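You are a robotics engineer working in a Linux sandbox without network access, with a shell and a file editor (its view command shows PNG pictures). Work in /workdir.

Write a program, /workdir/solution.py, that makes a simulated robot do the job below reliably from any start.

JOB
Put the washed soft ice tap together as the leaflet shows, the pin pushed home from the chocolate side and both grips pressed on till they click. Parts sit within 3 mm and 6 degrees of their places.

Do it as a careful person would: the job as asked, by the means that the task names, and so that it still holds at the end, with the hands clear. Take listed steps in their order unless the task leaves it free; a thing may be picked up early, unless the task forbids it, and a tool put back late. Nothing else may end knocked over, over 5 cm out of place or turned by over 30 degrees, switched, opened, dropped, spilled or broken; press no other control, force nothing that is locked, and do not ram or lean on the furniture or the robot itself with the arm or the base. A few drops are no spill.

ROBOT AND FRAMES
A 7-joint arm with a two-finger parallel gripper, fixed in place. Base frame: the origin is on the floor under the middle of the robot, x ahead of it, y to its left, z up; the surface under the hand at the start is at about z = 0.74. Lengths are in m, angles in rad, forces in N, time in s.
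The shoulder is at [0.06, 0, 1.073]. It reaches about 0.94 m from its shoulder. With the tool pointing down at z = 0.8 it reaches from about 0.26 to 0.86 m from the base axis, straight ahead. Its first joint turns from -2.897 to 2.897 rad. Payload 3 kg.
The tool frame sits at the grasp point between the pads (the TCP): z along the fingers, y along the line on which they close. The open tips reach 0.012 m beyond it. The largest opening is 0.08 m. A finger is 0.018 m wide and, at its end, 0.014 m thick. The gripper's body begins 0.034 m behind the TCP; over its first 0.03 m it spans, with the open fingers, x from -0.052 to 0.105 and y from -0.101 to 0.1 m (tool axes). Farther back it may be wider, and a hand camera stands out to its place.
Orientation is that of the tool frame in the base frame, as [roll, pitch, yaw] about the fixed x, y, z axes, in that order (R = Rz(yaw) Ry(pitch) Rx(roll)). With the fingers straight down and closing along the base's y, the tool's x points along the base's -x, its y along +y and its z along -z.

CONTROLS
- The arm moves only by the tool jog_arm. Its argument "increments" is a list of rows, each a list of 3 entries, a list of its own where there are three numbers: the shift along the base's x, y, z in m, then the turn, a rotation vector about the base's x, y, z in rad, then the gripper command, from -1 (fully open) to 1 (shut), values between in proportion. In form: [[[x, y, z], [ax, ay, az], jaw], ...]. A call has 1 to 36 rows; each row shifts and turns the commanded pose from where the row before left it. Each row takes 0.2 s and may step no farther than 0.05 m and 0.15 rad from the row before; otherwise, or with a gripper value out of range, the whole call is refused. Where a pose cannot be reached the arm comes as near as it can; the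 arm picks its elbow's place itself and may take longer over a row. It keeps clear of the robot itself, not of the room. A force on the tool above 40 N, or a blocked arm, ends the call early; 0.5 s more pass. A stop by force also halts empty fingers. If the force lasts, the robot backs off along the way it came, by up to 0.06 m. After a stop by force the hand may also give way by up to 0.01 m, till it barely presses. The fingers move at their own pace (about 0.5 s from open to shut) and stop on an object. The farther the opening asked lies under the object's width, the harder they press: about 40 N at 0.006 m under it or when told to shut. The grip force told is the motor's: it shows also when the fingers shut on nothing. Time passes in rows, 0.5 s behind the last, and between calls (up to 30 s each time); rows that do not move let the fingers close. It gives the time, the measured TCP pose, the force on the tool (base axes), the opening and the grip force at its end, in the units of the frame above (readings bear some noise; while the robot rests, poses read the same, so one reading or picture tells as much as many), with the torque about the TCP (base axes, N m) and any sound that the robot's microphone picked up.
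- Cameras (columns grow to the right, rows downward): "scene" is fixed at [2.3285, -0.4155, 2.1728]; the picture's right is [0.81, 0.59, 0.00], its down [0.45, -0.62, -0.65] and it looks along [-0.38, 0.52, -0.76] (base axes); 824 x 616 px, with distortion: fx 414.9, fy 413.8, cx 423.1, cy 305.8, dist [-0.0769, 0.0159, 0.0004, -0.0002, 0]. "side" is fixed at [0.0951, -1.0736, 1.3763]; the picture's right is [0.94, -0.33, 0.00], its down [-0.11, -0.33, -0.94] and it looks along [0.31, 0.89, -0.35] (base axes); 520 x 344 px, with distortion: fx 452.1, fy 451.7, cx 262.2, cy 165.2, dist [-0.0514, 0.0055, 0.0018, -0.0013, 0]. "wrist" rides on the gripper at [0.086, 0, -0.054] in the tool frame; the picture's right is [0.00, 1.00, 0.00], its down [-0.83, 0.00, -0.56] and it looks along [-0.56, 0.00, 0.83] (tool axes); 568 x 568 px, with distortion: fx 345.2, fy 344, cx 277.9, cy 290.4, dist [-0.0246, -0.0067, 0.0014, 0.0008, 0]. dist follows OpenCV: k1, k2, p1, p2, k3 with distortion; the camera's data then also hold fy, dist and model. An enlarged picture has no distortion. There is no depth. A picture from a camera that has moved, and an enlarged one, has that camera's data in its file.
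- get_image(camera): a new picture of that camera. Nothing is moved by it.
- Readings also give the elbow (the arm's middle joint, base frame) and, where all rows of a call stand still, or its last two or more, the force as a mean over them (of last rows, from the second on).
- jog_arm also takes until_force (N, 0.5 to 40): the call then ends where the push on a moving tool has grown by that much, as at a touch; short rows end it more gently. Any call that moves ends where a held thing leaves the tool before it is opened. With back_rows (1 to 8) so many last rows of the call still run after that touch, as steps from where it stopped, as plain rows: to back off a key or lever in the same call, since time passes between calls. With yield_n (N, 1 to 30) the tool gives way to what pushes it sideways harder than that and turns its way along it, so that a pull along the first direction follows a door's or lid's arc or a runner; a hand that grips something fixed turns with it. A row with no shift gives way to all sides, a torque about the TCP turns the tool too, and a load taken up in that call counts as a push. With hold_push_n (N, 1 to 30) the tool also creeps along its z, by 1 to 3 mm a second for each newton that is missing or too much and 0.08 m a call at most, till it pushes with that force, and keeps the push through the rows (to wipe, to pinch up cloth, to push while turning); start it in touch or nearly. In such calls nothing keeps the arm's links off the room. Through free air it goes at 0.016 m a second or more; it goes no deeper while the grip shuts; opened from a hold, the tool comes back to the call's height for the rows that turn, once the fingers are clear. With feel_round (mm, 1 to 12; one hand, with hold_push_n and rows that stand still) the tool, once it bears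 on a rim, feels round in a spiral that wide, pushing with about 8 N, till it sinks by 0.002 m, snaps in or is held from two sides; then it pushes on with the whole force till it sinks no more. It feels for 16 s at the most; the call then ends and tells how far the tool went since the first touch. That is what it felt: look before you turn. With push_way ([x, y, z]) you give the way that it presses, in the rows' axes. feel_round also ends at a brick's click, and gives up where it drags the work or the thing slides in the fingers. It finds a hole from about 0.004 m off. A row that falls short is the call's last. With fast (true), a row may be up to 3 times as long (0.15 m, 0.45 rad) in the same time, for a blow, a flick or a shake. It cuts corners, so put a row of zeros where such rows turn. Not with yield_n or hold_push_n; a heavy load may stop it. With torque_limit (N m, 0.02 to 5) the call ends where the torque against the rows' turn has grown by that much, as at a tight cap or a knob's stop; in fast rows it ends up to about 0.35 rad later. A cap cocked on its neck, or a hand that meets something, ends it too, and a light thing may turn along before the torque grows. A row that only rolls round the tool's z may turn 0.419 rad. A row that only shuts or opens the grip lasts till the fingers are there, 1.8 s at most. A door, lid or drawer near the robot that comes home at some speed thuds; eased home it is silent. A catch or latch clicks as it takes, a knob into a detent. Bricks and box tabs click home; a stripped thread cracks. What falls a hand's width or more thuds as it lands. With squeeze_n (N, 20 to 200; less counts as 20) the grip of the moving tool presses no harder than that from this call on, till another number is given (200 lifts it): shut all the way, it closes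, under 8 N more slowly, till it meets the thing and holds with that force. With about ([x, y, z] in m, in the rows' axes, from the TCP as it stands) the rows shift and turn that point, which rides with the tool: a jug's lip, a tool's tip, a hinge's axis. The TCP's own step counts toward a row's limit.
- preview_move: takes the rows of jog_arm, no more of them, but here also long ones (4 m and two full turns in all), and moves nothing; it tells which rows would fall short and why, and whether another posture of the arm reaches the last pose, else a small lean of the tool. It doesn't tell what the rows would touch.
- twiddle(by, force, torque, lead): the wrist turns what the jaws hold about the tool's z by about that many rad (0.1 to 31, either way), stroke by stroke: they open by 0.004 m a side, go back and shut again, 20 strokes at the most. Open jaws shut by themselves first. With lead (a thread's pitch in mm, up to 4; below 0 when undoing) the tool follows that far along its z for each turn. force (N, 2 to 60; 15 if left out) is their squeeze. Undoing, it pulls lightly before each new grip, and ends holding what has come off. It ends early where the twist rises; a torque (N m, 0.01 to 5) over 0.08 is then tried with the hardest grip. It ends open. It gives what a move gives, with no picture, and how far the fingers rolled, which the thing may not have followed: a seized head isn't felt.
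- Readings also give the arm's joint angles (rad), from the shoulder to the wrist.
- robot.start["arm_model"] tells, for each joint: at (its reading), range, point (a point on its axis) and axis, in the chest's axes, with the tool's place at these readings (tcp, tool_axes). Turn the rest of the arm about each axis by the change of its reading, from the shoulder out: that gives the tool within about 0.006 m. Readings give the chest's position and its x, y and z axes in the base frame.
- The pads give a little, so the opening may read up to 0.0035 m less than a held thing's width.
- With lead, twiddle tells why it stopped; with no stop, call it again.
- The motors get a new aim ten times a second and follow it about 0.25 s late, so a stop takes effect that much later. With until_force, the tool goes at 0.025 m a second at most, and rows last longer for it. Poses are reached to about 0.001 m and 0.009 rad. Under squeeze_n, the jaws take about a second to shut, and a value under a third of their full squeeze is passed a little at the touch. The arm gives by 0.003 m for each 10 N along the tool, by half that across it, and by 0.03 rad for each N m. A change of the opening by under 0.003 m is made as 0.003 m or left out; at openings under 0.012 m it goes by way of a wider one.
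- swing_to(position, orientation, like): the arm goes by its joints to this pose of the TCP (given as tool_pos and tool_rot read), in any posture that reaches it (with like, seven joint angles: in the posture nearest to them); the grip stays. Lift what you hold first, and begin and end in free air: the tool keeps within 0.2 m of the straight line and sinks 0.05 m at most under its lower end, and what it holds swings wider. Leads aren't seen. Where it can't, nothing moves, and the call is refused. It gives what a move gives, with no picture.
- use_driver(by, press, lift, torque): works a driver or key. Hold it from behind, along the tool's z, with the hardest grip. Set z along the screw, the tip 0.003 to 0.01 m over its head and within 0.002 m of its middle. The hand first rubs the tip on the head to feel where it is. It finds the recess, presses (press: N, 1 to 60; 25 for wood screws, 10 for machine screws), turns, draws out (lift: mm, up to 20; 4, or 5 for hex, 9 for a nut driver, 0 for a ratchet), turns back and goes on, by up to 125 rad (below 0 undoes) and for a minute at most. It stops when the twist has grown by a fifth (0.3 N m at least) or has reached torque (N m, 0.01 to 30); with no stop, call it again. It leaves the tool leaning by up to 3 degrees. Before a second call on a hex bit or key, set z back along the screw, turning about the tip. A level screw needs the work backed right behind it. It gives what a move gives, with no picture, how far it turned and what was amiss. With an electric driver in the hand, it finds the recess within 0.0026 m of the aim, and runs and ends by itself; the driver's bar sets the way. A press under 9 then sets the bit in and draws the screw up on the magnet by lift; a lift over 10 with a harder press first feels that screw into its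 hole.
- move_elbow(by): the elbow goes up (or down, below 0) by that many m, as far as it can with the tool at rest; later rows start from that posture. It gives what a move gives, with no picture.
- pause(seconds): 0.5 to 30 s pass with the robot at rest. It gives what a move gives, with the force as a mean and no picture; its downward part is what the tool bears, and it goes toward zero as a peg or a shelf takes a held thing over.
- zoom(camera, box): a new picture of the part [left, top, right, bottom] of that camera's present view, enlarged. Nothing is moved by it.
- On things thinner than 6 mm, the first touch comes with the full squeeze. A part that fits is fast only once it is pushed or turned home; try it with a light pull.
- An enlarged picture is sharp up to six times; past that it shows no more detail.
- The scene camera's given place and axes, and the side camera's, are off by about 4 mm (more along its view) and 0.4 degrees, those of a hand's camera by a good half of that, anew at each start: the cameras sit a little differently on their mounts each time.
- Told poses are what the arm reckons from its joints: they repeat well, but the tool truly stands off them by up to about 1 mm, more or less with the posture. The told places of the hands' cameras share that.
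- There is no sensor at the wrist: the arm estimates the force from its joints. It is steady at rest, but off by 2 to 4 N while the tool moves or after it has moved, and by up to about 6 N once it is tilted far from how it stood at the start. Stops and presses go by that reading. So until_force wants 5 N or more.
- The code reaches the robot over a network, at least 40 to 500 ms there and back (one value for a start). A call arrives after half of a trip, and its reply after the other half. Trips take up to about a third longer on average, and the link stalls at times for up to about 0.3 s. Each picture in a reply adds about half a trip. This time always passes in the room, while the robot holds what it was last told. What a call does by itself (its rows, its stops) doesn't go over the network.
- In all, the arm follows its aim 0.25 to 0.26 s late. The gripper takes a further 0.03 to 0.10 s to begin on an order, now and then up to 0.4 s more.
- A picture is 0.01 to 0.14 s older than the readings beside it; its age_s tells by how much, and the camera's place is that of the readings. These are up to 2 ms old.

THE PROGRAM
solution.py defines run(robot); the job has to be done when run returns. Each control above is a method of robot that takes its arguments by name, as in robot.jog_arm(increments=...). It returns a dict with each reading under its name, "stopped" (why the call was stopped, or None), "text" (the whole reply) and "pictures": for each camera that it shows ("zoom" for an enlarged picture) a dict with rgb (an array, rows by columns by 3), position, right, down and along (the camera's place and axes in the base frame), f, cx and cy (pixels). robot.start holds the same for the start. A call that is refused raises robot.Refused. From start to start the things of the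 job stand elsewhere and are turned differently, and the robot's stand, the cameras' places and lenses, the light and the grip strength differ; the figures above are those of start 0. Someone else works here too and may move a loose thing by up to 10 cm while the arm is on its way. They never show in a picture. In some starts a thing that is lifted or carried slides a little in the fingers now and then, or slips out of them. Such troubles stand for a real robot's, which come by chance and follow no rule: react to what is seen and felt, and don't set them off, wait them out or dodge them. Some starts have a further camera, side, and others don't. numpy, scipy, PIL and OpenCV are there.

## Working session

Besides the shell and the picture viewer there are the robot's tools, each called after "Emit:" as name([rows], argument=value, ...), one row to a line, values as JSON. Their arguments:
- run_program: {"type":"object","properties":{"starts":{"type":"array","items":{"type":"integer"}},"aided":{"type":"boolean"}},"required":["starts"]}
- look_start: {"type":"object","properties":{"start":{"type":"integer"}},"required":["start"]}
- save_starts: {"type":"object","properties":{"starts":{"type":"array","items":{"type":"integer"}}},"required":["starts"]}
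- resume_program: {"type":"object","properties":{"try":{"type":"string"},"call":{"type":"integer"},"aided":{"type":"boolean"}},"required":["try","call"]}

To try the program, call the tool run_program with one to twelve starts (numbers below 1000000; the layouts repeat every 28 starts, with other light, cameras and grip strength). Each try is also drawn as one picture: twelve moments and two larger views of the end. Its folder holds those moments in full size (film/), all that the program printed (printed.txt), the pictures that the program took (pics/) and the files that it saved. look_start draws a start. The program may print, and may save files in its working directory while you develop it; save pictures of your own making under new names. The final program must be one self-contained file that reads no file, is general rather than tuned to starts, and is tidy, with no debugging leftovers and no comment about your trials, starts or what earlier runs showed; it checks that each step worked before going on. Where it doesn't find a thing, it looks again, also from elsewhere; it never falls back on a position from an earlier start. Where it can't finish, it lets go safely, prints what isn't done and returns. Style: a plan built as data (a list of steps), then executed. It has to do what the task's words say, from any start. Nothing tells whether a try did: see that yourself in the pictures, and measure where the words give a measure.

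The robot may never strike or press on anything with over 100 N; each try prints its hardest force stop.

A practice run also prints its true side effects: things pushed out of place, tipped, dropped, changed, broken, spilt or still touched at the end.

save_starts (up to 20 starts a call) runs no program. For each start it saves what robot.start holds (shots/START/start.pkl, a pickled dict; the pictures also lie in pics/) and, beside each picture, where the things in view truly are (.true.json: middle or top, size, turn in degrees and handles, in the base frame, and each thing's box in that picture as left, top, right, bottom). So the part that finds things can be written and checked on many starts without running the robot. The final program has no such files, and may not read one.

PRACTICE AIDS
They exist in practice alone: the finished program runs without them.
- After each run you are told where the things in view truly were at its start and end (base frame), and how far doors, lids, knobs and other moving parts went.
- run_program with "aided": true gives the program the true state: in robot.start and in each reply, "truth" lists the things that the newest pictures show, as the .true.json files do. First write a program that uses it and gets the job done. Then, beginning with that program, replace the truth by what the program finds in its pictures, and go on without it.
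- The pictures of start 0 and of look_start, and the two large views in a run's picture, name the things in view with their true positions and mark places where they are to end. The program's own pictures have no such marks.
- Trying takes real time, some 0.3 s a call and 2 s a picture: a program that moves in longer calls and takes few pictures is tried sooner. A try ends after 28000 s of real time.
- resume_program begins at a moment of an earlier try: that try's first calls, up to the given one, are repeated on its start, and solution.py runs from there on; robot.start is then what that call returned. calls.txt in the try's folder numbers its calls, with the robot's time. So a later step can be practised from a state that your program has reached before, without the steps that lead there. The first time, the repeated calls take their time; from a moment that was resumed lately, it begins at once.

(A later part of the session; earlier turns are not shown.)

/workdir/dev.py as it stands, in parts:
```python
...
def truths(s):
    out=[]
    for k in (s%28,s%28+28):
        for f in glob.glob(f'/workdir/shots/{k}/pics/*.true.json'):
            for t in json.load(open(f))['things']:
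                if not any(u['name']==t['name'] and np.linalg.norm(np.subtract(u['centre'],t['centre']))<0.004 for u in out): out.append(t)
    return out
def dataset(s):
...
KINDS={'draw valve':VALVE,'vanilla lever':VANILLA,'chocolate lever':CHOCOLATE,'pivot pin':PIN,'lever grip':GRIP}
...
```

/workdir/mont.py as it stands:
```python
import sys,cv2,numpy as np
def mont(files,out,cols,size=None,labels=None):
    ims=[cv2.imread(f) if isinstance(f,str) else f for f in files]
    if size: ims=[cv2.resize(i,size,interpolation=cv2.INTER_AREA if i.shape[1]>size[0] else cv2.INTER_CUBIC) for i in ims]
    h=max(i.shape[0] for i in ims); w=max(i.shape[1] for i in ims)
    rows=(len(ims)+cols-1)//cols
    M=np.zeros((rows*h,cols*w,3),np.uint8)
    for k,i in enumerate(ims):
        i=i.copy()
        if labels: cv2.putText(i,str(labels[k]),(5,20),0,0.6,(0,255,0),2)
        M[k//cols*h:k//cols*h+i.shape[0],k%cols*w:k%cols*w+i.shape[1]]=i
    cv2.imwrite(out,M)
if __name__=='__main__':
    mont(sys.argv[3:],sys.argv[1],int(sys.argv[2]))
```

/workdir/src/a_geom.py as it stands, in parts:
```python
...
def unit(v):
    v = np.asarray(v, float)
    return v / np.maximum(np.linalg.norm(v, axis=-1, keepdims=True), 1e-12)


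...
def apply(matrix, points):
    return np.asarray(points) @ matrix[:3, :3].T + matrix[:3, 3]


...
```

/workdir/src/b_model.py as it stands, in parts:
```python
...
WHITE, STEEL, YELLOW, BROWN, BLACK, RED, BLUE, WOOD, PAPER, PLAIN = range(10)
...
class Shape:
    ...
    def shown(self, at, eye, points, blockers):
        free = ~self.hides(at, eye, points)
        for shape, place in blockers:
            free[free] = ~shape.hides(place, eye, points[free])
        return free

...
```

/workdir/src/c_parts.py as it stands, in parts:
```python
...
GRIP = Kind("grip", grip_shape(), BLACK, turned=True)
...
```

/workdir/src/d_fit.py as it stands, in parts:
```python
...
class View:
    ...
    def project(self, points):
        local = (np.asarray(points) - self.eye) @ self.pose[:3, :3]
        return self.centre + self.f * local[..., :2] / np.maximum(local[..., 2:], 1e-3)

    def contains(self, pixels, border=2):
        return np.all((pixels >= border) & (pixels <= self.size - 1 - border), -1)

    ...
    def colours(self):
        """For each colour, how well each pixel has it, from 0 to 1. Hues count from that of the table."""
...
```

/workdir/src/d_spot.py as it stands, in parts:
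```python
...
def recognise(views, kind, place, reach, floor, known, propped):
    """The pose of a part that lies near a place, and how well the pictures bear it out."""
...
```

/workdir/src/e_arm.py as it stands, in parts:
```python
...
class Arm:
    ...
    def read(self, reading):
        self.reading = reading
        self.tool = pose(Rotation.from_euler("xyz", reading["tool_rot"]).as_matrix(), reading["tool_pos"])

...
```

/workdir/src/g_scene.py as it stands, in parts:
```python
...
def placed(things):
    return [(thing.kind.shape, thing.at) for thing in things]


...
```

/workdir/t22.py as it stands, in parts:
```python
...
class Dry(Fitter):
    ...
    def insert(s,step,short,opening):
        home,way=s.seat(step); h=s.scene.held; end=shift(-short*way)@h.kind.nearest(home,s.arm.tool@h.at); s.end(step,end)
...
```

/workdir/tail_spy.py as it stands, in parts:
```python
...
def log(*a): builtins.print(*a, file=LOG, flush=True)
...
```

```bash
cd /workdir; grep -n "" runs/024_start53/log.txt | sed -n '/PICK press a grip onto the chocolate/,$p' | grep -v "fit check_block" | cut -c1-165 | grep -v -E "swing 0" | head -90
```

```text
299:PICK press a grip onto the chocolate lever cpu72
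300:GRASP grasp z[-0.5   0.   -0.87] p[ 4.  0. 23.] c0.3 reach z[ 0.38  0.3  -0.87] c0.3 o40 cpu72
301:   215 465s jog_a 1  p[ 355.7  650.9 1031.3] F[-1.3  0.8  0.7] w40.3 g0  
303:  fit grasp q0.67 at[163.4 833.5 762. ] tilt1 d[ 0.  -0.1 -0. ][ 0.2 -0.4 -0. ] true[-0.4  0.5  2. ]
304:   218 469s jog_a 9 {'until_force': 10} p[149.2 821.9 797.2] F[-1.1  0.6  2.6] w40.3 g0  
305:   219 474s jog_a 20 {'until_force': 8} p[160.4 831.8 771.4] F[-0.7  0.6  1.5] w40.3 g0  
306:   220 475s jog_a 1  p[160.3 831.8 771.3] F[-0.4  1.1  1.7] w23.4 g28  
307:   221 478s jog_a 12 {'until_force': 15} p[160.4 831.6 815.9] F[-0.6 -0.1  1.5] w23.4 g28  
308:  fit check_hold q0.74 at[162.8 833.2 807. ] tilt1 d[-0.4 -0.5  0.4][ 0.4 -0.6  0. ] true[0.2 0.8 2. ]
309:  fit check_hold q0.82 at[160.8 831.8 805.2] tilt7 d[-2.4 -1.9 -1.3][-4.3  5.3 -0.1] true[2.2 2.2 3.8]
310:PUT press a grip onto the chocolate lever cpu72
313:  fit check_hold q0.80 at[286.3 623.6 953.3] tilt1 d[ 0.1 -0.3 -0.2][-0.3 -0.2 -0. ] true[ 0.7 -1.6  3.7]
314:  fit check_hold q0.81 at[286.5 623.2 953.9] tilt2 d[ 0.3 -0.7  0.4][-1.5 -0.9 -0. ] true[ 0.5 -1.2  3.1]
315:INSERT press a grip onto the chocolate lever 0.0 0.032 cpu73
317:   227 484s jog_a 7 {'until_force': 10} p[285.4 625.2 944.3] F[-0.6  1.6  4. ] w23.4 g28  
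318:  miss -> [ 0. -0. -0.]
319:PRESS press a grip onto the chocolate lever 0.0 cpu73
320:   228 489s jog_a 24 {'until_force': 32} p[286.4 626.1 927. ] F[ 0.3  1.8 13.3] w23.4 g28  
321:   229 490s jog_a 1  p[285.9 625.1 927.3] F[-0.1  1.2  3.9] w23.4 g28  
322:   230 494s jog_a 19 {'until_force': 32} p[287.7 623.5 908.6] F[ 2.7 -5.8  8.8] w23.4 g28  
323:  press -> -20.6
324:   231 498s jog_a 13  p[285.4 624.8 944.8] F[0.1 0.8 1.8] w23.4 g28  
325:  fit check_hold q0.40 at[286.2 623.3 934.1] tilt0 d[-0.2  0.2  0. ][ 0.4  0.3 -0. ] true[-1.2  1.7  9.9]
326:  fit check_hold q0.62 at[281.4 631.3 939.7] tilt33 d[-5.1  8.3  5.7][27.9 17.  -0. ] true[ 3.6 -6.3  4.3]
327:   233 500s jog_a 7  p[285.5 625.  964.2] F[0.5 1.  2.8] w23.4 g28  
328:TROUBLE in insert: the grip won't go in
329:TROUBLE in put: the grip won't go in
330:RECOVER cpu74
332:SURVEY cpu74
336:MEASURE_BLOCK cpu78
343:FIND_PARTS cpu82
344:PUT press a grip onto the chocolate lever cpu82
345:TROUBLE in put: the grip can't be put anywhere as it is held
346:RECOVER cpu82
348:SURVEY cpu82
352:MEASURE_BLOCK cpu88
358:FIND_PARTS cpu91
359:PUT press a grip onto the chocolate lever cpu91
360:TROUBLE in put: the grip can't be put anywhere as it is held
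361:RECOVER cpu91
363:SURVEY cpu91
367:MEASURE_BLOCK cpu96
374:FIND_PARTS cpu100
375:PUT press a grip onto the chocolate lever cpu101
376:TROUBLE in put: the grip can't be put anywhere as it is held
377:RECOVER cpu101
379:SURVEY cpu101
383:MEASURE_BLOCK cpu106
389:FIND_PARTS cpu110
390:PUT press a grip onto the chocolate lever cpu110
391:TROUBLE in put: the grip can't be put anywhere as it is held
392:RECOVER cpu110
395:SURVEY cpu110
399:MEASURE_BLOCK cpu116
405:FIND_PARTS cpu120
406:PUT press a grip onto the chocolate lever cpu120
407:TROUBLE in put: the grip can't be put anywhere as it is held
408:RECOVER cpu120
410:SURVEY cpu120
411:   329 674s jog_a 1  p[ 285.2  529.2 1120.5] F[0.  1.6 2.1] w14.0 g0  
415:MEASURE_BLOCK cpu125
422:FIND_PARTS cpu129
423:EXAMINE grip [260. 346. 752.] cpu131
425:  fit recognise q0.96 at[260.8 346.6 752.7] tilt89 d[0.7 0.8 0.3][  10.3   13.4 -177.6] true[ 0.2  0.4 -0.7]
427:  fit recognise q0.88 at[260.6 347.1 751.8] tilt87 d[ 0.5  1.3 -0.5][  12.5   15.3 -178.2] true[ 0.4 -0.1  0.2]
428:PICK press a grip onto the chocolate lever cpu132
429:GRASP grasp z[ 0.71  0.   -0.71] p[-5.  0. 22.] c0.3 reach z[-0.4  -0.54 -0.74] c0.6 o40 cpu132
430:   351 716s jog_a 1  p[231.8 346.4 899.4] F[0.2 0.7 1.8] w39.9 g0  
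432:  fit grasp q0.95 at[260.8 347.1 752.4] tilt88 d[0.2 0.  0.5][-0.7  0.5 -0.2] true[ 0.2 -0.1 -0.4]
433:   354 720s jog_a 9 {'until_force': 10} p[278.3 369.8 780. ] F[-0.6  1.7  3. ] w39.9 g0  
434:   355 725s jog_a 20 {'until_force': 8} p[266.  353.5 757.7] F[0.2 1.8 2.9] w39.9 g0  
435:   356 726s jog_a 1  p[266.  353.5 757.7] F[0.1 1.8 2.8] w23.4 g28  
436:   357 729s jog_a 12 {'until_force': 15} p[265.8 353.1 802.6] F[-0.2  1.7  1.7] w23.4 g28  
437:  fit check_hold q0.80 at[260.5 346.4 797.9] tilt88 d[-0.4 -0.1  0.6][ 0.3 -0.2 -0.1] true[ 0.5  0.6 -0.9]
438:  fit check_hold q0.88 at[260.4 346.2 796.6] tilt92 d[-0.5 -0.3 -0.7][-2.9  2.2 -0.2] true[0.6 0.8 0.4]
439:PUT press a grip onto the chocolate lever cpu132
442:  fit check_hold q0.72 at[286.9 623.3 953.7] tilt0 d[-0.  -0.3 -0.1][0.3 0.1 0. ] true[0.1 0.7 0.3]
443:  fit check_hold q0.72 at[286.9 623.1 953.6] tilt0 d[-0.  -0.5 -0.1][0.3 0.1 0. ] true[0.1 0.9 0.4]
444:INSERT press a grip onto the chocolate lever 0.0 0.032 cpu133
446:   363 736s jog_a 7 {'until_force': 10} p[286.6 620.3 942.8] F[-0.2  0.4  2.4] w23.4 g28  
447:  miss -> [0. 0. 0.]
448:PRESS press a grip onto the chocolate lever 0.0 cpu133
449:   364 742s jog_a 24 {'until_force': 32} p[287.1 620.7 928.3] F[-2.3 -0.6 18.4] w23.4 g28  {'heard': 'snap'}
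450:   365 743s jog_a 1  p[287.  619.9 928.4] F[-0.9  0.8  3.4] w23.4 g28  
451:  press -> 0.6
452:   366 744s jog_a 1  p[286.8 619.9 927.1] F[-1.2  0.3  1.3] w32.5 g0  
453:   367 746s jog_a 9  p[287.2 588.9 959.8] F[-1.4  1.5  1.5] w32.5 g0  
454:IS_HOME press a grip onto the chocolate lever cpu133
457:  fit is_home q0.94 at[286.4 623.7 919.7] tilt1 d[0.1 0.2 0.6][-0.1 -0.7 -0. ] true[-0.4  0.3  0.3]
458:  is_home -> True
```

```bash
cd /workdir; python3 - <<'E'
import re,glob
# wide fit vs nominal where they differ: which was nearer the truth
for f in sorted(glob.glob('runs/02[2-4]_*/log.txt')):
    L=open(f).read().split('\n'); step=''
    for i,l in enumerate(L):
        if l.startswith('PICK'): step=l[5:32]
        if 'fit check_hold' in l and 'fit check_hold' in L[i+1]:
            q=[float(re.search(r'q([\d.]+)',x).group(1)) for x in L[i:i+2]]
            if q[1]>q[0]+0.055 or max(q)<0.72:
                print(f[5:16],step,q,*[x[x.index('true'):] if 'true' in x else '' for x in L[i:i+2]],L[i+1][L[i+1].index(' d['):].split('true')[0])
E
grep -n "" runs/024_start51/log.txt | grep -B6 -A3 "TROUBLE" | cut -c1-170 | head -14; python3 - <<'E'
import sys; sys.path.insert(0,'/workdir')
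from dev import *
for s in (15,23): print([(t['name'],np.round(t['centre'],3).tolist(),t.get('turn_deg',t.get('turn'))) for t in truths(s) if 'board' in t['name'] or 'leaflet' in t['name']])
print(truths(15)[0])
E
```

```text
022_start11 press a grip onto the vanil [0.51, 0.83] true[-0.9  0.4  1. ] true[-0.1  0.5 -0.6]  d[-0.4  0.2  2.7][ 0.1 -0.1 -0. ] 
022_start11 press a grip onto the choco [0.35, 0.76] true[ 3.4  1.8 -0.2] true[ 0.7  0.4 -2.6]  d[2.7 1.4 2.2][  6.7 -19.5   3.5] 
022_start11 press a grip onto the choco [0.32, 0.75] true[-0.1 -0.  -5.1] true[-0.5  0.4 -2.6]  d[ 1.1 -0.4 -2.8][-0.1 -0.3  0. ] 
022_start13 slide the vanilla lever ont [0.83, 0.94] true[ 0.  -0.3  1.6] true[ 0.6 -0.2  0.3]  d[0.1 0.3 2.8][ 0.4  0.3 -0.3] 
022_start13 push the pin home from the  [0.69, 0.77] true[0.1 0.6 0.6] true[-2.2  1.1  0.8]  d[2.6 0.  0.6][-0.  -0.8  0.8] 
022_start18 press a grip onto the choco [0.2, 0.45] true[-0.2  2.  -8.8] true[-1.5  0.9  0.9]  d[ 1.2  1.3 -9.7][11.2  4.   1.9] 
022_start18 press a grip onto the choco [0.4, 0.57] true[-1.  -0.1  0.3] true[-4.5 -8.6 -2.1]  d[3.5 8.6 2. ][13.  -5.5 -0. ] 
022_start2/ press a grip onto the choco [0.82, 0.93] true[-0.5  0.3  0.1] true[0.1 0.4 2.4]  d[-0.   0.1 -2.8][ 0.7 -1.2  0. ] 
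023_start18 slide the chocolate lever o [0.51, 0.92] true[-0.6  1.1 -7.6] true[-0.1  0.2  0.9]  d[ 0.7 -0.2 -9. ][-0.6 -1.3  0.3] 
023_start32 drop a valve into the vanil [0.6, 0.91] true[ 0.8 -0.2 -1.7] true[-0.  -0.5  0.3]  d[ 0.1 -0.4 -2.6][-0.1  0.1 -0. ] 
023_start32 slide the chocolate lever o [0.48, 0.9] true[ 0.   0.1 -5.1] true[-0.5  0.1  0.3]  d[-0.3 -0.5 -5.7][-2.   2.2  0.1] 
023_start35 slide the vanilla lever ont [0.39, 0.87] true[  3.4   0.7 -22.4] true[-0.1 -1.2 -0.9]  d[  4.8   2.4 -22. ][-1.   2.4 -0.5] 
023_start35 press a grip onto the choco [0.78, 0.91] true[ 0.1 -0.1  0.3] true[-0.  -0.4 -1.2]  d[0.3 0.1 1.4][-1.7 -0.3  0.1] 
023_start35 press a grip onto the choco [0.72, 0.88] true[0.4 0.2 0.6] true[-0.2  0.  -1.4]  d[0.6 0.  2.1][ 0.2 -0.9  0.1] 
023_start40 slide the vanilla lever ont [0.33, 0.86] true[ -0.2  -1.1 -12. ] true[0.7 0.6 0.5]  d[ -1.2  -1.9 -12.7][ 1.5 -0.8  0.2] 
023_start40 slide the vanilla lever ont [0.8, 0.86] true[ 0.7 -0.1  0.4] true[ 1.  -0.1  2.2]  d[ 0.3  0.3 -2.1][ 0.2 -0.3  0. ] 
024_start48 push the pin home from the  [0.55, 0.94] true[ 0.4 -0.5 -0. ] true[ 1.2 -1.2  2. ]  d[-0.9  1.2  0.9][-0.2 -0.1 -0.1] 
024_start48 press a grip onto the vanil [0.35, 0.93] true[  1.    1.  -14.2] true[0.8 0.8 0.3]  d[  0.2   0.2 -14.5][-0.6  1.2 -0.4] 
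024_start48 press a grip onto the vanil [0.82, 0.95] true[0.2 0.2 1.3] true[0.9 1.4 0.1]  d[-0.8 -1.5  1.3][ 0.9 -0.7 -0. ] 
024_start49 slide the chocolate lever o [0.87, 0.96] true[-0.2  1.   1.2] true[-0.6  1.3  1.2]  d[ 0.8 -0.3  0.3][ 0.7  0.6 -0. ] 
024_start49 slide the chocolate lever o [0.75, 0.89] true[ 0.2 -0.8  0.3] true[ 0.2 -0.7  0.9]  d[-0.  -0.5 -0.8][ 0.6 -0.2  0. ] 
024_start51 slide the vanilla lever ont [0.42, 0.95] true[  0.9   0.8 -12.6] true[-0.2 -0.7  0.1]  d[  0.8   1.5 -12.8][ 2.9 -1.5  0.3] 
024_start52 slide the vanilla lever ont [0.41, 0.96] true[ -1.3   1.8 -14.8] true[ 0.4  0.1 -0.3]  d[ -2.    2.  -14.7][-0.3  0.4 -0.1] 
024_start52 press a grip onto the choco [0.66, 0.83] true[ 0.8 -0.4 -0.7] true[-1.5  0.1  0.9]  d[ 1.8 -0.2 -1.3][0.9 4.3 0. ] 
024_start53 drop a valve into the vanil [0.42, 0.96] true[-0.1  0.9 -9.8] true[-0.6  0.6  0.3]  d[ 0.2 -0.4 -9.8][-0.4 -0.3 -0. ] 
024_start53 push the pin home from the  [0.66, 0.79] true[-0.7 -1.2 -2.4] true[-3.3 -0.   1.2]  d[ 2.8 -2.1 -5.1][-1.4  3.5 -2.1] 
024_start53 press a grip onto the vanil [0.72, 0.97] true[-0.5 -0.7  1.1] true[ 0.1  1.6 -0.1]  d[-0.5 -2.2  2.1][-0.7  0.3 -0. ] 
024_start53 press a grip onto the choco [0.74, 0.82] true[0.2 0.8 2. ] true[2.2 2.2 3.8]  d[-2.4 -1.9 -1.3][-4.3  5.3 -0.1] 
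024_start53 press a grip onto the choco [0.4, 0.62] true[-1.2  1.7  9.9] true[ 3.6 -6.3  4.3]  d[-5.1  8.3  5.7][27.9 17.  -0. ] 
024_start53 press a grip onto the choco [0.8, 0.88] true[ 0.5  0.6 -0.9] true[0.6 0.8 0.4]  d[-0.5 -0.3 -0.7][-2.9  2.2 -0.2] 
196:   139 295s jog_a 1  p[524.6 324.8 766.4] F[ 0.3 -0.4  0.1] w16.8 g44  
197:   140 298s jog_a 12 {'until_force': 15} p[525.2 324.6 811.4] F[-0.1 -1.5 -2. ] w16.8 g44  
198:  fit check_hold q0.91 at[481.6 367.9 806.9] tilt90 d[-0.1 -0.   0.1][ 0.1  0.1 -0. ] true[0.4 0.1 0.1]
199:  fit check_hold q0.90 at[481.5 368.1 806.9] tilt90 d[-0.3  0.2  0.1][ 0.1  0.1 -0. ] true[ 0.5 -0.1  0.1]
200:PUT push the pin home from the chocolate side cpu50
201:   142 305s swing 0  p[288.7 388.4 989.2] F[-0.3  0.3  1.5] w0.0 g31 the held thing left the tool; the commanded pose is now the measured one {'heard': 'thud'}
202:TROUBLE in put: a move was stopped: the held thing left the tool; the commanded pose is now the measured one
203:RECOVER cpu53
204:   143 307s swing 0  p[ 352.   495.5 1121.6] F[ 0.1 -0.1 -0.3] w0.0 g30  
205:SURVEY cpu53
[]
[('lever board', [0.509, 0.403, 0.752], None)]
{'name': 'soft ice tap block', 'centre': [0.526, 0.644, 0.8], 'size': [0.17, 0.13, 0.119], 'yaw': 119.0, 'tilt': 0, 'foot_top_z': [0.74, 0.859], 'box': [268, 390, 381, 502]}
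```

```bash
cd /workdir; cat > lp.py <<'E'
import json,glob,os,sys,re
def pics(run):
    return sorted(f for f in glob.glob(f'/workdir/runs/{run}/pics/*.png') if not os.path.basename(f).startswith('000'))
def pic_calls(run):
    L=[l for l in open(f'/workdir/runs/{run}/calls.txt')]
    return L
E
head -5 runs/024_start53/calls.txt | cut -c1-200; grep -n -E "zoom|get_image" runs/024_start53/calls.txt | awk -F: '{print NR, $2}' | cut -c1-40 | sed -n '60,75p'; ls runs/024_start53/pics/*.png | sed -n '63,78p' | xargs -n1 basename | tr '\n' ' '
```

```text
1 1.3 s jog_arm
2 3.6 s swing_to
3 3.7 s get_image
4 7.0 s swing_to
5 7.0 s get_image
60 181 392.2 s zoom
61 183 394.4 s zoom
62 184 394.5 s zoom
63 193 428.1 s zoom
64 197 432.9 s zoom
65 202 444.0 s zoom
66 205 449.5 s zoom
67 206 449.7 s zoom
68 214 463.5 s zoom
69 217 466.6 s zoom
70 222 477.6 s zoom
71 225 481.7 s zoom
72 226 481.8 s zoom
73 232 497.7 s zoom
74 235 502.1 s get_image
75 237 503.2 s get_image
213_zoom.png 215_zoom.png 216_zoom.png 226_zoom.png 230_zoom.png 236_zoom.png 239_zoom.png 240_zoom.png 249_zoom.png 252_zoom.png 257_zoom.png 260_zoom.png 261_zoom.png 268_zoom.png 271_wrist.png 273_wrist.png 
```

```bash
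cd /workdir; python3 - <<'E'
from mont import mont
import cv2,numpy as np
P='runs/024_start53/pics/'
ims=[cv2.resize(cv2.imread(P+n+'.png')[::-1,::-1],(300,300)) for n in ['252_zoom','257_zoom','260_zoom','261_zoom','268_zoom']]
cv2.imwrite('v/a.png',np.hstack(ims))
E
grep -h -B1 -A2 "until_force': 32" runs/02[34]_*/log.txt | grep "until_force': 32" | sed -E 's/.*jog_a ([0-9]+).*F(\[.*\]) w.* g([0-9]+)(.*)/\1 \2 g\3 \4/' | cut -c1-60 | paste - - - | column -t -s$'\t' | head -20
```

```text
bash: column: command not found
```

View /workdir/v/a.png

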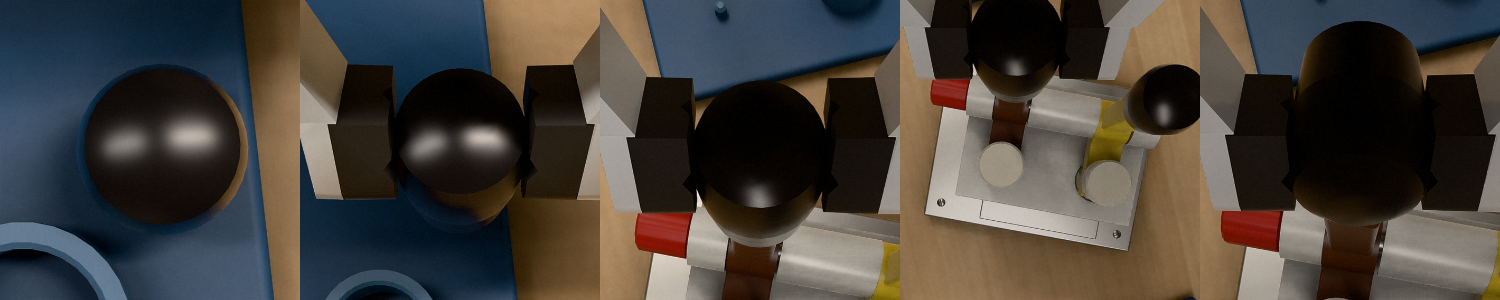

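```bash
cd /workdir; grep -h "until_force': 32" runs/02[34]_*/log.txt | sed -E 's/.*jog_a ([0-9]+).*F(\[.*\]) w.* g([0-9]+)(.*)/\1 \2 g\3 \4/' | cut -c1-50 | sed "s/{'heard'//" | paste - - - - | head -12; ls runs/024_start43/pics | grep -c true; grep -v "^   [0-9]" runs/024_start43/log.txt | head -40 | cut -c1-150; cat t22.py | head -70
```

```text
24 [-1.8 -1.9 12.5] g40   : 'snap'}	24 [ 0.3 -0.3 15. ] g39   : 'snap'}	24 [-2.6 -1.6 20.3] g40   : 'snap'}	24 [-2.7 -4.  21.5] g40   : 'snap'}
24 [-4.5  0.4 18.6] g27   : 'snap'}	24 [-2.2  1.1 18.8] g27   : 'snap'}	24 [-2.  -1.1 14.2] g27   : 'snap'}	24 [-1.3 -2.6 16.5] g26   : 'snap'}
24 [-1.3 -3.7 18. ] g30   : 'snap'}	24 [ 3.1 -5.2 13.6] g30   : 'snap'}	24 [-2.2  0.2 14.5] g35   : 'snap'}	24 [-1.6  1.1 17.1] g34   : 'snap'}
24 [-5.2  2.4 15.5] g34   : 'snap'}	24 [-3.   0.8 21. ] g34   : 'snap'}	24 [-3.5  0.1 15.2] g38   : 'snap'}	24 [-1.5 -1.1 15.4] g38   : 'snap'}
24 [ 0.  -1.6 14. ] g35   	23 [-2.  -1.  27.7] g35   : 'snap'}	24 [-1.2 -3.5 16.2] g35   : 'snap'}	24 [-2.4 -2.9 18. ] g36   : 'snap'}
24 [-3.7 -4.  19.9] g36   : 'snap'}	24 [-1.2 -2.5 20.1] g43   : 'snap'}	24 [-1.7 -2.9 16.8] g43   : 'snap'}	24 [ 2.6  0.  15.8] g34   : 'snap'}
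24 [ 2.   0.3 12.9] g33   : 'snap'}	24 [-3.  -0.5 18.8] g44   : 'snap'}	24 [-0.5 -0.6 21.2] g44   : 'snap'}	24 [-0.9 -1.2 16. ] g39   : 'snap'}
24 [-1.7 -2.1 16.5] g38   : 'snap'}	24 [-5.1  2.2 20.6] g37   : 'snap'}	24 [-3.  -0.1 22.9] g37   : 'snap'}	24 [-2.7  0.  18.3] g28   : 'snap'}
24 [-2.7  0.3 18.4] g28   : 'snap'}	24 [-1.1 -0.6 16.2] g44   : 'snap'}	24 [-1.7 -1.7 17.7] g44   : 'snap'}	24 [-1.7  0.  18.2] g27   : 'snap'}
24 [-0.5 -1.2 17.8] g26   : 'snap'}	24 [-0.5 -0.2 18.2] g28   : 'snap'}	24 [ 0.3  1.8 13.3] g28   	19 [ 2.7 -5.8  8.8] g28   
24 [-2.3 -0.6 18.4] g28   : 'snap'}	24 [ 0.4 -0.9 18.5] g26   : 'snap'}	24 [ 1.7 -3.2 17.7] g26   : 'snap'}	
0
SURVEY cpu1
MEASURE_BLOCK cpu8
FIND_PARTS cpu12
EXAMINE pin [594. 380. 756.] cpu33
  fit recognise q0.86 at[593.1 377.2 757.8] tilt92 d[-1.3  0.5  1.4][0.2 0.9 0.9] true[-1.1  1.8  4.2]
  fit recognise q0.79 at[591.8 378.9 762.9] tilt89 d[ 0.4 -0.8  1.1][0.5 0.9 0.7] true[ 0.2  0.1 -0.9]
EXAMINE grip [386. 684. 752.] cpu34
  fit recognise q0.98 at[388.7 684.4 752.9] tilt88 d[-3.6  3.7 -9.1][-1.3 -1.5  1.1] true[ 0.3  0.6 -0.9]
  fit recognise q0.91 at[388.5 684.7 752. ] tilt87 d[-0.9  1.  -0.4][4.7 5.6 1.1] true[ 0.5  0.3 -0. ]
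EXAMINE vanilla lever [570. 456. 789.] cpu35
  fit recognise q0.97 at[569.2 457.7 789.3] tilt0 d[-1.2 -1.   0.6][-0.1  0.1 -3.3] true[ 0.8 -0.7 -0.3]
  fit recognise q0.95 at[569.5 457.6 788.8] tilt0 d[-0.8 -1.1 -0. ][-0.   0.1 -3.3] true[ 0.5 -0.6  0.2]
EXAMINE valve [326. 716. 789.] cpu36
  fit recognise q0.91 at[326.7 715.8 789.2] tilt0 d[0.3 0.2 0.4][-0.   0.  -0.3] true[ 0.3  0.2 -0.2]
  fit recognise q0.81 at[326.5 715.7 788.9] tilt0 d[0.1 0.  0.2][-0.3  0.   2.2] true[0.5 0.3 0.1]
EXAMINE chocolate lever [642. 436. 789.] cpu38
  fit recognise q0.93 at[641.5 435.8 788.4] tilt0 d[-0.8  0.1 -0.4][ 0.1  0.2 -0.5] true[0.5 0.2 0.6]
  fit recognise q0.89 at[641.3 436.  789. ] tilt0 d[-1.1  0.4  0.2][-0.   0.  -0.6] true[ 0.7 -0.  -0. ]
EXAMINE valve [306. 848. 779.] cpu39
  fit recognise q0.92 at[308.1 838.5 788.5] tilt0 d[-1.3  2.8 -0.2][-0.  -0.1 -0. ] true[-0.1  0.5  0.5]
  fit recognise q0.85 at[308.  838.4 788.4] tilt0 d[ 1.6 -0.2 -0.3][-0.1 -0.   1.2] true[0.  0.6 0.6]
EXAMINE grip [ 46. 400. 752.] cpu41
  fit recognise q0.58 at[ 68.9 396.6 761.5] tilt89 d[ 1.5 -0.  -0.6][-0.4  0.6  4.8] true[ 61.1 380.4  -9.5]
  fit recognise q0.56 at[ 35.6 419.3 754.9] tilt123 d[-4.7 -1.4 -2. ][ 64.4 -68.1  14. ] true[ 94.4 357.7  -2.9]
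  fit recognise q0.39 at[ 68.7 394.6 752.5] tilt99 d[1.4 0.9 0.4][ 10.3   9.2 177.4] true[ 61.3 382.4  -0.5]
  fit recognise q0.41 at[ 67.9 392.9 753.5] tilt74 d[ 0.5 -0.7  1.4][-11.3  11.8  -0.6] true[ 62.1 384.1  -1.5]
EXAMINE grip [306. 844. 752.] cpu43
  fit recognise q0.82 at[307.2 847.1 752.7] tilt100 d[-2.2 -2.6 -2. ][-50.8  -1.7   3.4] true[  81.8 -162.1   -0.7]
  fit recognise q0.71 at[307.9 838.4 762.2] tilt2 d[-1.5  0.8 -1.3][ 1.   2.2 -0.8] true[  81.1 -153.4  -10.2]
  fit recognise q0.56 at[307.7 840.8 756.4] tilt31 d[-1.7  0.2 -0.5][-1.1 -6.9 71.5] true[  81.3 -155.8   -4.4]
DRAW_NEAR cpu45
  awkwardness -> 8.799186152985822
  awkwardness -> 1.748196790680593
  awkwardness -> 8.284997883490272
  awkwardness -> 1.411558446732922
  awkwardness -> 8.275961093432354
  awkwardness -> 1.1987902824980643
  awkwardness -> 8.285542512177024
  awkwardness -> 1.4215856785061347
  awkwardness -> 8.276122894509474
# planning-only rehearsal on the recorded datasets
from dev import *
res=pickle.load(open('res.pkl','rb'))
def settle(k,at,table):
    tilt=np.degrees(angle(at[:3,2],Z))
    if k in LEVERS and tilt<20: at=frame(Z,at[:3,1],at[:3,3])
    elif k is GRIP and 60<tilt<130: at=frame(unit(at[:3,2]*(1,1,0))+0.05*Z,at[:3,1],at[:3,3])
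    return shift((table-apply(at,k.shape.corners)[:,2].min())*Z)@at
class Dry(Fitter):
    def grasp(s,part,grasp,reach):
        s.arm.robot.o['grip_width']=reach.opening; s.scene.travel(reach.entry,reach.joints)
        s.go(reach.tool); s.scene.forget(part); s.arm.robot.o['grip_width']=grasp.width-MM; s.scene.held=Hold(part.kind,inverse(grasp.tool),grasp.width-MM,is_square(part.kind,grasp.tool) and not reach.askew)
        s.out+=f' [{grasp.cost:.1f}+{reach.cost:.1f} l{np.degrees(angle(reach.tool[:3,2],-Z)):.0f}'+' askew'*reach.askew
    def go(s,T):
        q=s.kinematics.solve([T],[s.arm.joints])[0][0]; s.arm.read(s.arm.robot.put(T,q)); s.arm.aim=T
    def check_hold(s): pass
    def draw_near(s,step):
        b=s.scene.the(BLOCK); a0=s.awkwardness(b.at); T=s.handier_place(step); s.out+=f' awk{a0:.1f}'
        if T is not None:
            tools=b.at@LUG_HOLDS; o=LUG_WIDTH+6*MM
            r=best_reach(s.kinematics,s.scene.obstacles(),[(o,tools,None),(o,backed(tools,STANDOFF),None)],prices=100*LUG_HOLDS[:,2,3])
            gap=BLOCK.shape.distance(apply(inverse(T),s.scene.obstacles(b).cloud)).min()
            s.out+=f' -> {s.awkwardness(T):.1f} {(difference(T,b.at)*[1000,1000,0,0,0,57.3]).round()[[0,1,5]]} gap{gap*1000:.0f} hold {r and (inverse(b.at)@r.tool)[:3,2:].T.round(3)}'.replace('\n',''); b.at=T
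        return True
    def set_down(s,end,opening):
        k=s.scene.held.kind; T=end@inverse(s.scene.held.at); s.out+=f' table l{np.degrees(angle(T[:3,2],-Z)):.0f} t{np.degrees(angle(end[:3,2],Z)):.0f}]'
        s.go(backed(T,RETREAT)); s.scene.held=None; s.scene.things.append(Thing(k,settle(k,end,s.scene.table))); s.fetched.append(s.scene.things[-1])
    def insert(s,step,short,opening):
        home,way=s.seat(step); h=s.scene.held; end=shift(-short*way)@h.kind.nearest(home,s.arm.tool@h.at); s.end(step,end)
    def end(s,step,end):
        h=s.scene.held; T=end@inverse(h.at)
        s.out+=f' seat l{np.degrees(angle(T[:3,2],-Z)):.0f}]'
        s.go(backed(T,RETREAT)); p=s.scene.seated[step]=Thing(h.kind,end); s.scene.things.append(p); s.scene.held=None; s.pressed.add(step)
    def press(s,step,end,short=0): s.last=shift(-short*s.seat(step)[1])@end@s.scene.held.at
    def leave(s,step,opening): s.end(step,s.last)
    def is_home(s,step): return np.linalg.norm(s.scene.seated[step].at[:3,3]-s.seat(step)[0][:3,3])<0.003
_fr=find_route
def find_route(K,ob,j,goal,gj,op,load=None):
    r=_fr(K,ob,j,goal,gj,op,load)
    if r is None and os.environ.get('V'):
        T,P,A=K.forward(np.array([j,gj])); print('NO ROUTE',j.round(2),gj.round(2),'hand',ob.hand_gaps(T,op,load)*1000,'noload',ob.hand_gaps(T,op)*1000,'link',ob.link_gaps(P,A)*1000,T[:,:3,3].round(3),T[:,:3,2].round(2))
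        pickle.dump((ob.table,[([k.name for k in (*FIXTURES,*PARTS) if k.shape is sh][0],at) for sh,at in ob.things],j,goal,gj,op,load),open(f'/tmp/route{n}.pkl','wb'))
    return r
import dev; dev.find_route=find_route
for n in map(int,sys.argv[1:]):
    D=dataset(n); F=Dry(Mock(n)); sc=F.scene; sc.things=list(D['things']); sc.table=D['table']; sc.wary=False; sc.overview=D['over']; F.stale=False
    F.arm.jog=lambda T,*a,**k:(F.go(T),True)[1]
    known=placed(t for t in D['things'] if t.kind.colour!=BLUE)
    for t,vs in D['parts']:
        k=KINDS[t['name']]; sc.things.append(Thing(k,recognise(vs,k,np.array(t['centre']),0.006,sc.table,known,False)[0]))
    sc.free_places=sc.find_free_places(); t0=time.time(); F.out=f'{n}:'
    t1=time.time(); F.advance(PLAN[0]); F.out+=f' {time.time()-t1:.0f}s'
    for step in FITTINGS:
        F.out+=f'\n  {step.kind.name[:5]}'; t1=time.time()
        try:
            for _ in range(9):
                if F.advance(step): break
        except Trouble as e:
            F.out+=f' TROUBLE {e}'; sc.held=None
        if step not in sc.seated: sc.seated[step]=Thing(step.kind,F.seat(step)[0]); sc.things.append(sc.seated[step]); F.out+=' FAILED'
        F.out+=f' {time.time()-t1:.0f}s'
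    print(F.out.replace('\n  ',' | '),flush=True)
```

```bash
cd /workdir; cat > t35.py <<'E'
from dev import *
def share(views,shape,at,known=()):
    pts,nor,col=apply(at,shape.dots[:,:3]),shape.dots[:,3:6]@at[:3,:3].T,shape.dots[:,6].astype(int); out=[]
    for v in views:
        px=v.project(pts); ok=shape.shown(at,v.eye,pts,[*v.blockers,*known])&(np.sum(nor*unit(v.eye-pts),1)>0.3)&v.contains(px)
        c,r=px[ok].round().astype(int).T; out+=list(v.colours[col[ok],r,c])
    return np.mean(out) if out else 0
R={}
for n in (0,1,2,4,6,7,8,9,11,13,16,17,18):
    D=dataset(n); known=placed(t for t in D['things'] if t.kind.colour!=BLUE)
    for t,vs in D['parts']:
        k=KINDS[t['name']]; at,q=recognise(vs,k,np.array(t['centre']),0.006,D['table'],known,False)
        R.setdefault(k.name,[]).append(share(vs,k.shape,at,known))
        if k is not GRIP:
            at,q=recognise(vs,GRIP,np.array(t['centre']),0.022,D['table'],known,False)
            if q>0.5: R.setdefault('false grip on '+k.name,[]).append((q,share(vs,GRIP.shape,at,known)))
        for v in vs: v.__dict__.pop('colours',None); v.smooth={}
for k,v in R.items(): print(k,np.sort(v) if np.ndim(v)==1 else np.array(v).round(2).tolist())
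E
python3 t35.py
```

```text
chocolate lever [0.24 0.54 0.58 0.58 0.62 0.76 0.78 0.79 0.81 0.81 0.82 0.83 0.85]
false grip on chocolate lever [[0.59, 0.12], [0.51, 0.25], [0.52, 0.25], [0.54, 0.11], [0.52, 0.15], [0.58, 0.05], [0.51, 0.09]]
pin [0.84 0.85 0.85 0.87 0.88 0.88 0.88 0.89 0.9  0.9  0.9  0.91 0.92]
vanilla lever [0.87 0.93 0.94 0.94 0.94 0.94 0.95 0.95 0.95 0.96 0.96 0.96 0.97]
false grip on vanilla lever [[0.51, 0.13], [0.51, 0.05], [0.58, 0.02]]
grip [0.78 0.83 0.84 0.85 0.85 0.86 0.87 0.87 0.88 0.88 0.89 0.9  0.91 0.91 0.91 0.92 0.92 0.93 0.93 0.93 0.93 0.93 0.95 0.95 0.96 0.98]
valve [0.39 0.49 0.51 0.56 0.57 0.6  0.61 0.66 0.66 0.68 0.72 0.72 0.72 0.73 0.74 0.75 0.76 0.76 0.79 0.79 0.79 0.8  0.82 0.84 0.86 0.88]
false grip on valve [[0.64, 0.03], [0.55, 0.0], [0.59, 0.0], [0.57, 0.02], [0.66, 0.03], [0.56, 0.0], [0.52, 0.03], [0.54, 0.0], [0.55, 0.03], [0.52, 0.0], [0.56, 0.0], [0.56, 0.0], [0.55, 0.0], [0.52, 0.1], [0.54, 0.03], [0.55, 0.3], [0.52, 0.11], [0.53, 0.0], [0.54, 0.0], [0.65, 0.0]]
```

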